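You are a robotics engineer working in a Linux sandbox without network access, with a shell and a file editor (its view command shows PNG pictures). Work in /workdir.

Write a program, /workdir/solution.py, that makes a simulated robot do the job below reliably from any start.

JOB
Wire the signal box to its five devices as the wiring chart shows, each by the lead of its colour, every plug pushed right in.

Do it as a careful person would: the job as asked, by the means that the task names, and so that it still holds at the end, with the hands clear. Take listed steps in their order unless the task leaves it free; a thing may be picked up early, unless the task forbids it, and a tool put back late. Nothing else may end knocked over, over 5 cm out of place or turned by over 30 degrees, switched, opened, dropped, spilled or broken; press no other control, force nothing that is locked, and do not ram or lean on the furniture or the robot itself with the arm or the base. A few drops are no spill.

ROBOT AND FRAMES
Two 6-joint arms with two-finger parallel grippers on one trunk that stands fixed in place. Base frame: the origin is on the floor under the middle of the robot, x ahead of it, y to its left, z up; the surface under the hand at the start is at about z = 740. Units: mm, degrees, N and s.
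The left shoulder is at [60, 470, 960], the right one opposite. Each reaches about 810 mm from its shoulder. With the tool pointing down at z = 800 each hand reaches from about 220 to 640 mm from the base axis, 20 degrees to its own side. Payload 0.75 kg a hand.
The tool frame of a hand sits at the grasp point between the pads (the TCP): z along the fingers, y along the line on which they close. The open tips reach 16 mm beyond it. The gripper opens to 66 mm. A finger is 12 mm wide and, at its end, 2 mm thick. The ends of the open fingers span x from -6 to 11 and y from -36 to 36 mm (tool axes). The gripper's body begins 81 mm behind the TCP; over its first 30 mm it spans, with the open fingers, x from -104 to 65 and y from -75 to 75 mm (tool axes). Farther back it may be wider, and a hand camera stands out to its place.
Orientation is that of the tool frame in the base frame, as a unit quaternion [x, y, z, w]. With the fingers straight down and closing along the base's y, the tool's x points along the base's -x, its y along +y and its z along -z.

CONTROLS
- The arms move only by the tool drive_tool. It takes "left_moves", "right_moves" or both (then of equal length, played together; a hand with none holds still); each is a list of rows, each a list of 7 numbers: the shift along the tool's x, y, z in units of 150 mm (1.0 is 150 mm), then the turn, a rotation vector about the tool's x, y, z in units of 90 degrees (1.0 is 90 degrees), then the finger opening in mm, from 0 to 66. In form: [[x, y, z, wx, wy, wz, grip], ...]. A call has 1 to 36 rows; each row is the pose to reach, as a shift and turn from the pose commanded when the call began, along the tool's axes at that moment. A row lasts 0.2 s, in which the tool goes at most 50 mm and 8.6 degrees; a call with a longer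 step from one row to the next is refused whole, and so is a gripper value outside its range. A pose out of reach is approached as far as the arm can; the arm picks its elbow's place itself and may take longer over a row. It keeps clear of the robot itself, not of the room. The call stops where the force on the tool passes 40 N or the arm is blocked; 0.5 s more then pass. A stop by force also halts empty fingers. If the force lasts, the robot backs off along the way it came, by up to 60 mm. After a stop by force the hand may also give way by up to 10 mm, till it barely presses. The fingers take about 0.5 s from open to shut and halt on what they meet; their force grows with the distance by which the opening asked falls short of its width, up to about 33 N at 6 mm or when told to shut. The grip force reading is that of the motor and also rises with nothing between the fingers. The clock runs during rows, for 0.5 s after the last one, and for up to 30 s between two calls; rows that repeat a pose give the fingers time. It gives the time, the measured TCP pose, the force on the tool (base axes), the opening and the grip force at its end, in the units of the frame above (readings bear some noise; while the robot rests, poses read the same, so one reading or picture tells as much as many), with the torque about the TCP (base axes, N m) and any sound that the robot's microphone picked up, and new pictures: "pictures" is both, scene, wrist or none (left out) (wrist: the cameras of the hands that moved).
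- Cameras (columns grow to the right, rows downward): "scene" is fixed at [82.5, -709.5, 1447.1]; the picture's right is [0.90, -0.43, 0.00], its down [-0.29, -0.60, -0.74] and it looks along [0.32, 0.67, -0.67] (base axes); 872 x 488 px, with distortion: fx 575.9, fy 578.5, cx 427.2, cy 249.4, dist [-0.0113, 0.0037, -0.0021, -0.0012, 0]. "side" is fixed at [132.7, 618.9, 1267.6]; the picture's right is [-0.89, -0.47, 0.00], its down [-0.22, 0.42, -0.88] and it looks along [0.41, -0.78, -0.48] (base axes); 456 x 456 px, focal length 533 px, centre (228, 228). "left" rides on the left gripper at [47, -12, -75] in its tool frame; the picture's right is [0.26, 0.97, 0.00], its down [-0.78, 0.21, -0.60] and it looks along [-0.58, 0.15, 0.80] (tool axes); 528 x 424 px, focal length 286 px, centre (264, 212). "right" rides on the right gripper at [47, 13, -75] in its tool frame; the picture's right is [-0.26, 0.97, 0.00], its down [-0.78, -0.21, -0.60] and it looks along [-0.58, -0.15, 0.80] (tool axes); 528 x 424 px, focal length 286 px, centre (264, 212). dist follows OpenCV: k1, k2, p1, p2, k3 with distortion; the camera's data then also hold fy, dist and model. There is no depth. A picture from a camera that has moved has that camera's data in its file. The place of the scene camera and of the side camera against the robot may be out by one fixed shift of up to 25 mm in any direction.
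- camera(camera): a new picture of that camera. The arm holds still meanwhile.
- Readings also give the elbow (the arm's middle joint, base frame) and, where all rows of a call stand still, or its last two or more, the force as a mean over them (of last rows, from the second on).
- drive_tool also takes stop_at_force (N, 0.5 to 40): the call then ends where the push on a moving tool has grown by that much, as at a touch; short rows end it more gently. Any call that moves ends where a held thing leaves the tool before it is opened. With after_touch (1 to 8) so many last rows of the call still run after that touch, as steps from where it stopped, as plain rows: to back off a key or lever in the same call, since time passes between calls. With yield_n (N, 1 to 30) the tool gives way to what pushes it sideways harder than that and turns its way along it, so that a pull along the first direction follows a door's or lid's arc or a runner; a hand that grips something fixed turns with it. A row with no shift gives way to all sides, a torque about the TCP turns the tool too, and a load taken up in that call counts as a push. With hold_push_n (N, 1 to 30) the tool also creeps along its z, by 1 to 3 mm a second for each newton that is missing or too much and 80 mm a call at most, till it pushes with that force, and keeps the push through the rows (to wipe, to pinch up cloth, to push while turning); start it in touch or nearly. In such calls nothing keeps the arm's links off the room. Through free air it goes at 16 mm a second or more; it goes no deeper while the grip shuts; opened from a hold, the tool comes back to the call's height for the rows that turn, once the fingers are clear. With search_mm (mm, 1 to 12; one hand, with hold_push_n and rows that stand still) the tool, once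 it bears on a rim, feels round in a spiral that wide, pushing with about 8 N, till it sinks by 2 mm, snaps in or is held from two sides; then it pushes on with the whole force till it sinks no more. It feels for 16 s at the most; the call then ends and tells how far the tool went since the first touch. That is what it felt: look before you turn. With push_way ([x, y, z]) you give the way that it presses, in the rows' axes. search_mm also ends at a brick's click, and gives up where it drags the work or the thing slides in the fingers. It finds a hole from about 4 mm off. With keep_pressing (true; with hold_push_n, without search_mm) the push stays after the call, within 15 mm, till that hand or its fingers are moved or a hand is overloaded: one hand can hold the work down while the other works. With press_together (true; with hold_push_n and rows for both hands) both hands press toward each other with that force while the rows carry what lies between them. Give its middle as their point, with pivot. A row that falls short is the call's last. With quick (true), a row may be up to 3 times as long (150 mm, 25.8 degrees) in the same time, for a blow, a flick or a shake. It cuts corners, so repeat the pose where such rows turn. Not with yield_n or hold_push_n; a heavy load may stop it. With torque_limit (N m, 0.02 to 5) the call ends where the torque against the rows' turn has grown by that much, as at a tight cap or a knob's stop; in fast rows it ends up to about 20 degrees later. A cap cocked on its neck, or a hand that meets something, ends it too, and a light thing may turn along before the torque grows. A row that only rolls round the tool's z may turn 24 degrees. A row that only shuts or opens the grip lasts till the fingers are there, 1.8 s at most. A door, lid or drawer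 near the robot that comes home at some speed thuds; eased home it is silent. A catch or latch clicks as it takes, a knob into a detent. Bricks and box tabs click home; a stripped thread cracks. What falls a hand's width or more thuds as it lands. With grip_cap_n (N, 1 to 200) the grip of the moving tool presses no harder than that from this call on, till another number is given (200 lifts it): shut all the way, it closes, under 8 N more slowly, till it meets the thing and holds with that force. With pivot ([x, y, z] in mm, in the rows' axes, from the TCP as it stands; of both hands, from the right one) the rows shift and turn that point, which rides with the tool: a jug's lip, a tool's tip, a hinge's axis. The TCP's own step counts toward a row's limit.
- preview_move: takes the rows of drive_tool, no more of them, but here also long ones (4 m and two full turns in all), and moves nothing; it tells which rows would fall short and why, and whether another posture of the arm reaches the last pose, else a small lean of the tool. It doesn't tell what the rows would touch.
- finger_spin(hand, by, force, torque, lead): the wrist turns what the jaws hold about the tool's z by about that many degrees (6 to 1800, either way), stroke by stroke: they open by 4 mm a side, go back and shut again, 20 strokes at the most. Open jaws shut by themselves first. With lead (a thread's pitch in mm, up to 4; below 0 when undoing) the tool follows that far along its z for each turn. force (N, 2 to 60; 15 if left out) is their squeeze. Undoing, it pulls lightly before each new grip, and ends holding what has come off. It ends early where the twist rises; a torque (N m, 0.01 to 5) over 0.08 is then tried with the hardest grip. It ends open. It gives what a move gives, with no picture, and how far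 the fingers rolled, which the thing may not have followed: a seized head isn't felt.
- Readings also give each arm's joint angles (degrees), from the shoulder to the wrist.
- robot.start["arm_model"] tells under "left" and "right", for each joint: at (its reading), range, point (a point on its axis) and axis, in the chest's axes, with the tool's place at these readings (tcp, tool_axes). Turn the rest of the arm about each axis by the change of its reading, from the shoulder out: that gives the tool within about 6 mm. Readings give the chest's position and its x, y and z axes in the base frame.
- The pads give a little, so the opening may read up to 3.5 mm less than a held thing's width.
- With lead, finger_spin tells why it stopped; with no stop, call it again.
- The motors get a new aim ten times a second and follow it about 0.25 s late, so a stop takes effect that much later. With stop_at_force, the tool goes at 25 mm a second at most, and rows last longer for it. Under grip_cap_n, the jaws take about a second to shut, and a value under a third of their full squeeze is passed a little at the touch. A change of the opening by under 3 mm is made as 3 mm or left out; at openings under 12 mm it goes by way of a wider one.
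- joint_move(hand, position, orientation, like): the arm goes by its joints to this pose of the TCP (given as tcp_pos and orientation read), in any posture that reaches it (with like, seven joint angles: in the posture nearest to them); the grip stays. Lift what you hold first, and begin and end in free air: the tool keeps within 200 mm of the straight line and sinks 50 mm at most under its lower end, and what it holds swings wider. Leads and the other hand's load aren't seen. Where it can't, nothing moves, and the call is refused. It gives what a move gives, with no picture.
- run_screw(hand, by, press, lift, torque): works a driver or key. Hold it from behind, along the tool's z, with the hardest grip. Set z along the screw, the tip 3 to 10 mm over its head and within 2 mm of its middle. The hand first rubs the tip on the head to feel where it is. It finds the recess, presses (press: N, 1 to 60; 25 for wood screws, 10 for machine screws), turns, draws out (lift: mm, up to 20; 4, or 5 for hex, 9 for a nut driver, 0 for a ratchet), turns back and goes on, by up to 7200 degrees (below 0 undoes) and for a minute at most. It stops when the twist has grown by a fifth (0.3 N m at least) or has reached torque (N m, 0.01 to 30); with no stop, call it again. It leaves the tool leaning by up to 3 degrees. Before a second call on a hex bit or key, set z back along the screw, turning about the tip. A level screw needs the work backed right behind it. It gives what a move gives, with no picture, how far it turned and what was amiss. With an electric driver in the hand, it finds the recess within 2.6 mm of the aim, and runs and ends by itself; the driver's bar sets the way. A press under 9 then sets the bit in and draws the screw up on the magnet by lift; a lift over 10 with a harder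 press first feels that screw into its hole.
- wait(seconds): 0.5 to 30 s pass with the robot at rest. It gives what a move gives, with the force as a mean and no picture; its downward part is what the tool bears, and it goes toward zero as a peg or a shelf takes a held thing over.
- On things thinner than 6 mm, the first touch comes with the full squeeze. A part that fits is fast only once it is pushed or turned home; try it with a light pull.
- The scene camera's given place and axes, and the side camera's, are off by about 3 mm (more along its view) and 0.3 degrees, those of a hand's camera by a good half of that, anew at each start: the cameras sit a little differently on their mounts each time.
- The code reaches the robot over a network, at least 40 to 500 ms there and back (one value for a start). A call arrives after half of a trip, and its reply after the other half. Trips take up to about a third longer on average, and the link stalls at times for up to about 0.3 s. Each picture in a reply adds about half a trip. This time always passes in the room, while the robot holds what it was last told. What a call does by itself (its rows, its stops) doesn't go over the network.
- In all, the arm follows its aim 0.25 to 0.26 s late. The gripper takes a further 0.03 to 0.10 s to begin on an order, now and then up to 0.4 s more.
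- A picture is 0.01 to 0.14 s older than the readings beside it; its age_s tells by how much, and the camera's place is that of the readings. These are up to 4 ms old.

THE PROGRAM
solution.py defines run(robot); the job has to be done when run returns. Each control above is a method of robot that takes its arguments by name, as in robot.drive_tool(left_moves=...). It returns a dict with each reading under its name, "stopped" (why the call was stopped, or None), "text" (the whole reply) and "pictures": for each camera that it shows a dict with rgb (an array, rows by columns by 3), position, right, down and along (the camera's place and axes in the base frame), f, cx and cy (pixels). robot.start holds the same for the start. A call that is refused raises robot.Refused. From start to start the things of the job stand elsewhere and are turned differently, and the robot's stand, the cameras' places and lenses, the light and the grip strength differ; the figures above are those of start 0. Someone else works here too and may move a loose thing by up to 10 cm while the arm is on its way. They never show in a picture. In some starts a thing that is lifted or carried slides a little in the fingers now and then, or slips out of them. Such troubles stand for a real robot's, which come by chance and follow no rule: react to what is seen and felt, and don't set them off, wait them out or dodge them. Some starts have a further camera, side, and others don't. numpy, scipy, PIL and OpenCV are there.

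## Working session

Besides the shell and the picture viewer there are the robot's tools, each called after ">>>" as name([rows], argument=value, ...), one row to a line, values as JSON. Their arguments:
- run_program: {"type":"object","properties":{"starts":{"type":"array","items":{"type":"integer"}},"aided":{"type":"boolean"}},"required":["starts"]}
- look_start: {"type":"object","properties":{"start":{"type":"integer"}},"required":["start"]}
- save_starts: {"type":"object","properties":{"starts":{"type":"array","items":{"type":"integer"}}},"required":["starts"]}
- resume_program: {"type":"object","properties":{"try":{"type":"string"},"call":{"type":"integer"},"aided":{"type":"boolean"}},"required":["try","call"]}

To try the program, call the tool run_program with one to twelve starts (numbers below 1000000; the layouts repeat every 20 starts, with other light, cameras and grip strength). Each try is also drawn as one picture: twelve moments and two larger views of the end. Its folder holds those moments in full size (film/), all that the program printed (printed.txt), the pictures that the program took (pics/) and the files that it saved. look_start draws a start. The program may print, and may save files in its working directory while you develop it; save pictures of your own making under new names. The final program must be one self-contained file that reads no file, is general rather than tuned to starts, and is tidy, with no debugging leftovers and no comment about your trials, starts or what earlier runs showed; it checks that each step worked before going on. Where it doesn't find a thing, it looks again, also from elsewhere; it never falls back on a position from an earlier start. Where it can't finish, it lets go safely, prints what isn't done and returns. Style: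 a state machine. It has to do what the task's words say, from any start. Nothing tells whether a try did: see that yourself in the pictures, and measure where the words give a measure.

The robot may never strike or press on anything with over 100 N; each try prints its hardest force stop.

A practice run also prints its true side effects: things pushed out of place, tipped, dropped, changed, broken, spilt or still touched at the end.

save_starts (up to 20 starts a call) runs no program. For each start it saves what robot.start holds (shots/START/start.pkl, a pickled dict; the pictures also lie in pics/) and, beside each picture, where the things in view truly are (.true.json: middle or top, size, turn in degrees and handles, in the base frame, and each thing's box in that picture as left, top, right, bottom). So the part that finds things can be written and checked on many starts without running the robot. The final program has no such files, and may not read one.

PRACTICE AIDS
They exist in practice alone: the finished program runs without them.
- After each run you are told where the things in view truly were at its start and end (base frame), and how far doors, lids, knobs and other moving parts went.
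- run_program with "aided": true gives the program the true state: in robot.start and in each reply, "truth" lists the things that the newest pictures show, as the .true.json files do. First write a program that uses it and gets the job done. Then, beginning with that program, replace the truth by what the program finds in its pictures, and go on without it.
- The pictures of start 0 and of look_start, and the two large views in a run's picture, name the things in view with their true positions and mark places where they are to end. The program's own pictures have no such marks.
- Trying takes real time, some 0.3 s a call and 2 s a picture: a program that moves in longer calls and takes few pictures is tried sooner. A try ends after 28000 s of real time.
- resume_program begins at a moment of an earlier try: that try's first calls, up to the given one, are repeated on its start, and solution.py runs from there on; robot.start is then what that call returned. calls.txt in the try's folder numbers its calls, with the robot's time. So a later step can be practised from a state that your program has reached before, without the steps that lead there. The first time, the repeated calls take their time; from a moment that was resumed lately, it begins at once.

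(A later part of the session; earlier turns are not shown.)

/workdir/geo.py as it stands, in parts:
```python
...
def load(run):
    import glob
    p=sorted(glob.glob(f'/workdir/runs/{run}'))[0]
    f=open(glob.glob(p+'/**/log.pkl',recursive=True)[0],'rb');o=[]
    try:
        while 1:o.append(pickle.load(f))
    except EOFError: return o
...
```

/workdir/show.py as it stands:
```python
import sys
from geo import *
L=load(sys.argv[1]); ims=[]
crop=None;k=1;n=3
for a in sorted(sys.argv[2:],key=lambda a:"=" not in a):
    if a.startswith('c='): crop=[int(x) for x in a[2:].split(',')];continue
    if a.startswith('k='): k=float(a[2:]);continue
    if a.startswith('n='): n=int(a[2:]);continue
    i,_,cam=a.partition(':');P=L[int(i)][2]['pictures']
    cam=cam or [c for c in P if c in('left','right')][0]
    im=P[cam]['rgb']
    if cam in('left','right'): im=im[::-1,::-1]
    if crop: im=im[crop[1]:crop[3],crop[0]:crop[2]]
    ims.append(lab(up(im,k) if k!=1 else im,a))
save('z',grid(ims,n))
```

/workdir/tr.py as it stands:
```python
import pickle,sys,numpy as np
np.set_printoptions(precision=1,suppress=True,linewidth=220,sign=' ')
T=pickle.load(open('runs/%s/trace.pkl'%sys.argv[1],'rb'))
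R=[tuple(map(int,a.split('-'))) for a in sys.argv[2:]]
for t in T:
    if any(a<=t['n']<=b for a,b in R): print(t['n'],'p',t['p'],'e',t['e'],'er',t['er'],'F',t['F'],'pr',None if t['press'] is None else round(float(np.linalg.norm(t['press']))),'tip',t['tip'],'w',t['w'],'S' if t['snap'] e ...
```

```bash
cd /workdir; python show.py 019_start22 143 154 155 169 n=2 k=1.3; python tr.py 019_start22 144-169
```

```text
144 p [ 461.7 -204.2  800.8] e [ 0.1 -1.8 -0.1] er [-0.5  0.  -0.2] F [-5.4 -2.1  2.4] pr None tip [ -48.6 -248.     7.8] w 25.8 S
145 p [ 466.9 -201.7  784.8] e [ 0.6 -0.6 -0.2] er [-0.4 -0.2 -0.1] F [-4.8 -3.7  3.4] pr None tip [ -42.9 -244.2   -8. ] w 25.8 S
146 p [ 470.  -200.2  775.4] e [ 0.3 -0.7  0.2] er [-0.5 -0.1  0. ] F [-5.7 -4.1  2.6] pr None tip [ -40.1 -242.8  -17.1] w 25.8 S
147 p [ 474.3 -198.1  762.3] e [ 0.3  0.1 -1.1] er [-0.5 -0.1  0.2] F [-5.  -3.5  3.4] pr None tip [ -35.8 -239.9  -31.6] w 25.8 S
148 p [ 475.5 -197.5  758.5] e [-1.1 -1.5 -0.4] er [-0.6  0.1 -0.1] F [-9.7 -7.1  8.8] pr 4 tip [ -35.9 -241.   -34.7] w 25.8 S
152 p [ 453.4 -208.3  824.4] e [-0.2  1.5 -1.9] er [-0.3 -0.1  0.2] F [ 5.9  5.2 -6. ] pr None tip [ -60.1 -250.7   30. ] w 14.8 
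153 p [ 469.8 -365.1  827.4] e [-0.1  1.6  4.3] er [ 0.1 -0.5  0.3] F [ 6.2  2.9 -4.2] pr None tip [ -39.9 -423.    39.7] w 14.8 
154 p [ 473.8 -377.1  824.4] e [-0.6 -1.2 -0.8] er [ 0.2  0.3  0. ] F [-6.4 -1.3  1.1] pr None tip [ -36.5 -438.    31. ] w 14.8 
155 p [ 483.8 -365.1  792.4] e [ 0.1  0.1  0.1] er [ 0.   0.2  0.2] F [-6.2 -2.2  2.6] pr None tip [ -25.7 -424.6    0. ] w 14.8 
156 p [ 476.7 -364.9  792.6] e [ 0.1 -0.2  0.6] er [ 0.1  0.2 -0.1] F [ 6.9  1.8 -3. ] pr None tip [-47.5   3.   22.5] w 14.8 
157 p [ 476.8 -365.2  825. ] e [ 1.7  0.4  0.1] er [ 0.  -0.4  0. ] F [-0.7 -0.5 -4.5] pr None tip [-46.    3.4  54.7] w 14.8 
158 p [ 457.5 -361.2  811.5] e [ 1.  -0.6 -0.6] er [-0.1  0.1 -0.1] F [-6.6 -1.4  0.2] pr None tip [-63.4   7.6  30.6] w 14.8 
161 p [ 461.3 -355.8  790.8] e [ 0.2  0.1 -0.2] er [ 0.  -0.1  0. ] F [ 1.2  1.6  1.2] pr None tip [-60.3  12.7  11.3] w 14.8 
162 p [ 461.5 -355.7  825. ] e [ 0.  -0.4 -0.4] er [-0.1 -0.   0.3] F [ 0.5  0.8 -4.7] pr None tip [-60.3  12.5  45.2] w 14.8 
163 p [ 457.5 -351.2  811.5] e [ 0.  -0.2 -0.6] er [-0.1  0.1  0.3] F [-7.6 -2.1  0.7] pr None tip [-64.4  18.1  30.5] w 14.8 
168 p [ 460.6 -344.8  824.2] e [ 0.5  0.5  4.7] er [ 0.3 -1.  -0.6] F [-0.2 -1.2 -4.7] pr None tip [-60.9  25.3  49.5] w 25.8 
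169 p [ 462.4 -344.   870. ] e [-0.2  0.2  3.9] er [ 0.3 -0.6 -0.6] F [ 1.4  0.7 -4. ] pr None tip [-59.9  25.8  94.4] w 65.7 
```

View /workdir/v/z.png

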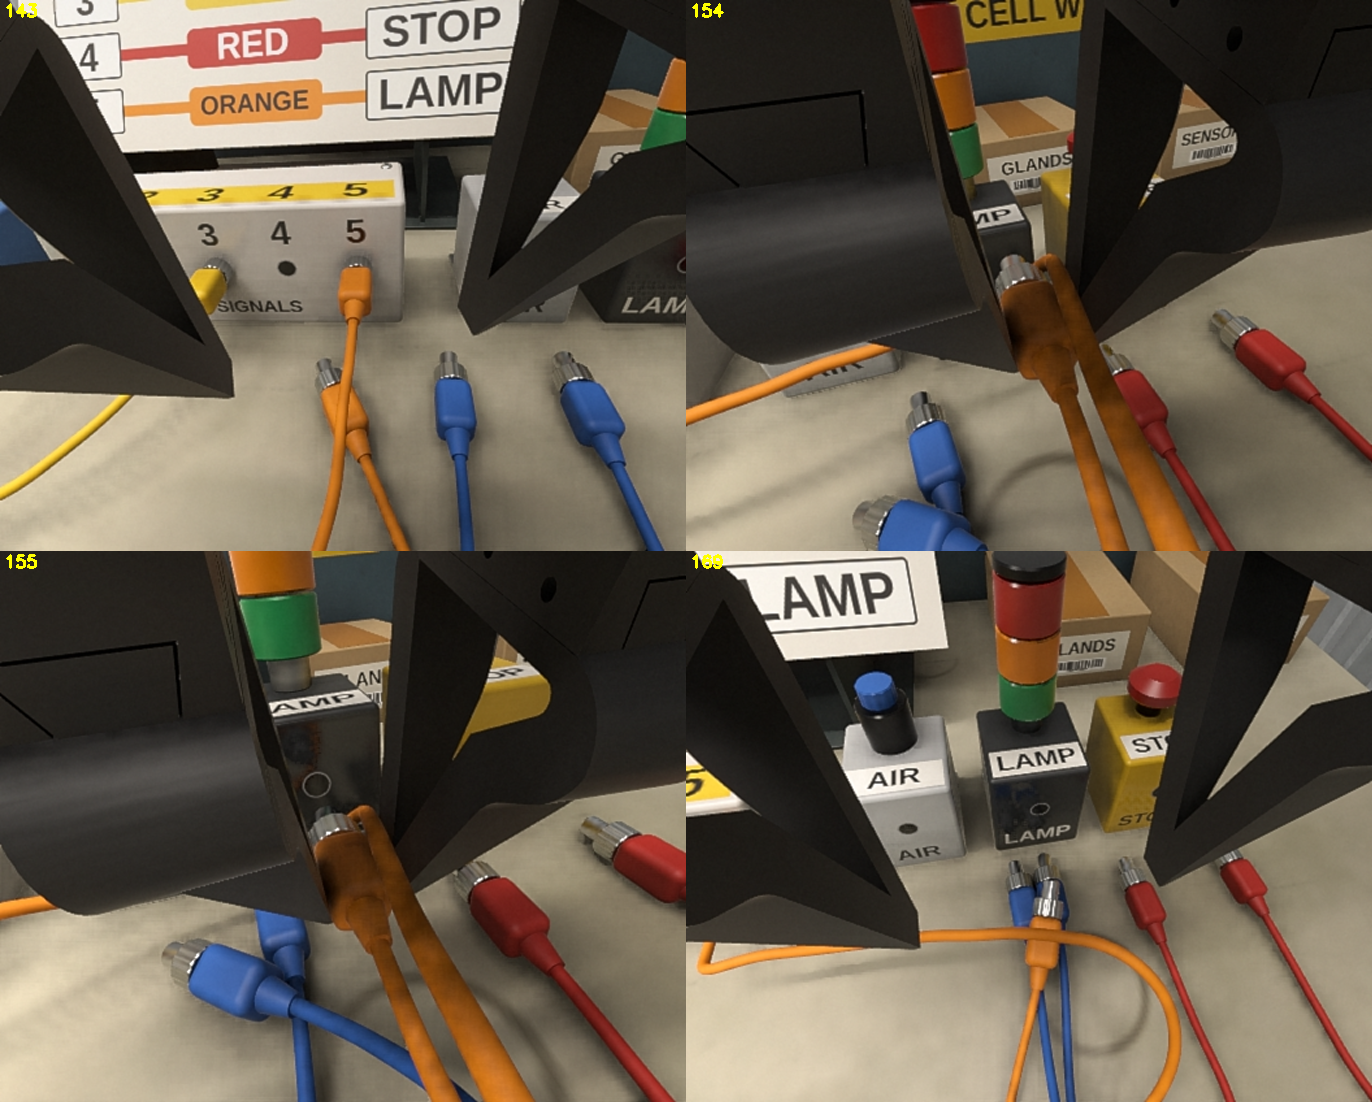

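```bash
cd /workdir; python tr.py 019_start31 199-222; python show.py 019_start31 189 200 201 224 n=2 k=1.3; grep -n "TROUBLE" runs/019*/states.txt | cut -c1-120; python - <<'E'
from geo import *
for r in ('019_start22','019_start29','019_start31'):
    L=load(r)
    for i,x in enumerate(L):
        if x[2].get('stopped'): print(r,i,x[2]['stopped'][:130])
E
```

```text
199 p [462.3 -33.4 831.8] e [ 0.1  2.1 -6.2] er [ 0.3  0.4  0.4] F [-8.3  9.5 -0.3] pr None tip [-39.1  82.2  28.5] w 14.8 
200 p [466.3 -21.4 828.8] e [-1.4  1.9 -6.2] er [ 0.6  0.7  0.3] F [  7.  -10.7  -2.4] pr None tip [-36.8  94.   25.4] w 14.8 
201 p [476.3 -33.4 796.8] e [ 1.4 -0.8  3.3] er [-0.4  0.1  0.4] F [-8.6  9.9  0.8] pr None tip [-23.8  79.2   3.4] w 14.8 
202 p [486.8 -39.9 797.4] e [ 0.8 -0.9  1.3] er [-0.3 -0.1  0.5] F [-10.1  10.2   0.9] pr None tip [-14.1  -4.4   1.4] w 14.8 
203 p [492.8 -38.4 797.4] e [-0.5 -0.3  0.4] er [ 0.   0.2  0. ] F [-2.1  1.9  1. ] pr None tip [-9.6 -2.5  0.2] w 14.8 
204 p [497.8 -37.1 797.4] e [-0.6  0.   0.5] er [-0.2  0.   0.2] F [-10.9  11.1   0.1] pr None tip [-4.6 -0.9  0.5] w 14.8 
205 p [504.8 -35.4 797.4] e [ 0.9 -1.3  0.3] er [-0.2  0.1  0.3] F [-11.2  11.5   0.1] pr None tip [ 3.9 -0.4  0.2] w 14.8 
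206 p [506.7 -36.1 797.4] e [ 1.5  0.4 -0.2] er [ 0.2  0.1  0. ] F [-5.5  1.1 -0.2] pr 6 tip [ 6.4  0.4 -0.3] w 14.8 
207 p [509.3 -35.7 797.1] e [ 1.3  0.  -0.1] er [ 0.2 -0.2 -0. ] F [-20.8   8.9  -1.5] pr 12 tip [ 8.8  0.4 -0.3] w 14.8 
208 p [511.6 -35.7 797.1] e [ 0.4 -0.6 -0.5] er [ 0.2  0.  -0.1] F [-27.3  11.4   0.7] pr 16 tip [10.2 -0.2 -0.8] w 14.8 
209 p [513.  -35.7 797.1] e [-0.7  0.   0.9] er [ 0.2  0.  -0.2] F [-12.2  -9.8  -1.5] pr 20 tip [ 10.5   0.4   0.6] w 14.8 
210 p [513.3 -35.7 797.1] e [-0.7 -0.   1.1] er [ 0.5  0.1 -0.4] F [-28.5   7.8   4.5] pr 23 tip [ 10.8   0.3   0.7] w 14.8 
211 p [513.6 -35.7 797.1] e [-0.6  0.1  1.7] er [ 0.5  0.1 -0.5] F [-14.  -10.7  -0.9] pr 26 tip [ 11.1   0.3   1.3] w 14.8 
215 p [469.7 -33.1 800.7] e [-0.7  2.9 -3.9] er [ 0.4  0.6 -0.1] F [  9.9 -11.5  -2.9] pr None tip [-32.7   5.7  -0.3] w 14.8 
216 p [469.  -30.1 825. ] e [-0.4  0.5 -2.3] er [ 0.1  0.2 -0. ] F [ 3.9 -4.  -3.9] pr None tip [-33.    6.2  25.8] w 14.8 
217 p [ 409.6   58.   828.1] e [ 1.8 -2.   3.9] er [-0.7 -0.2  0.1] F [ 5.7 -7.6 -3.5] pr None tip [-99.3 118.1  34.8] w 14.8 
218 p [ 409.6   58.   783.1] e [ 0.4  0.9  1.6] er [-0.1  0.  -0. ] F [-0.4  0.7  2.1] pr None tip [-100.7  121.   -12.3] w 14.8 
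219 p [ 409.6   58.   769.1] e [ 0.4 -0.1  2.4] er [-0.2  0.3  0.1] F [-6.   8.1  2.4] pr None tip [-100.9  120.1  -25.7] w 14.8 
220 p [ 409.6   58.   763.1] e [ 0.7 -0.4  2.7] er [-0.1 -0.   0.4] F [-0.5 -1.4  8.6] pr 2 tip [-100.6  120.   -31.1] w 14.8 
runs/019_start22/states.txt:60:159 lay_down TROUBLE Trouble('the right arm was stopped in row 4 (right hand): the force 
runs/019_start22/states.txt:63:164 lay_down TROUBLE Trouble('the right arm was stopped in row 4 (right hand): the force 
runs/019_start31/states.txt:81:213 aim TROUBLE Trouble('the left arm was stopped in row 4 (left hand): the force on the 
019_start22 159 stopped in row 4 (right hand): the force on the tool passed its limit at 41 N (the readings are from after the stop); the commande
019_start22 164 stopped in row 4 (right hand): the force on the tool passed its limit at 40 N (the readings are from after the stop); the commande
019_start29 264 stopped in row 3 (right hand): the force on the tool passed its limit at 40 N (the readings are from after the stop); the commande
019_start31 212 stopped in row 3 (left hand): the force on the tool passed its limit at 40 N (the readings are from after the stop); the commanded
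019_start31 213 stopped in row 4 (left hand): the force on the tool passed its limit at 40 N (the readings are from after the stop); the commanded
```

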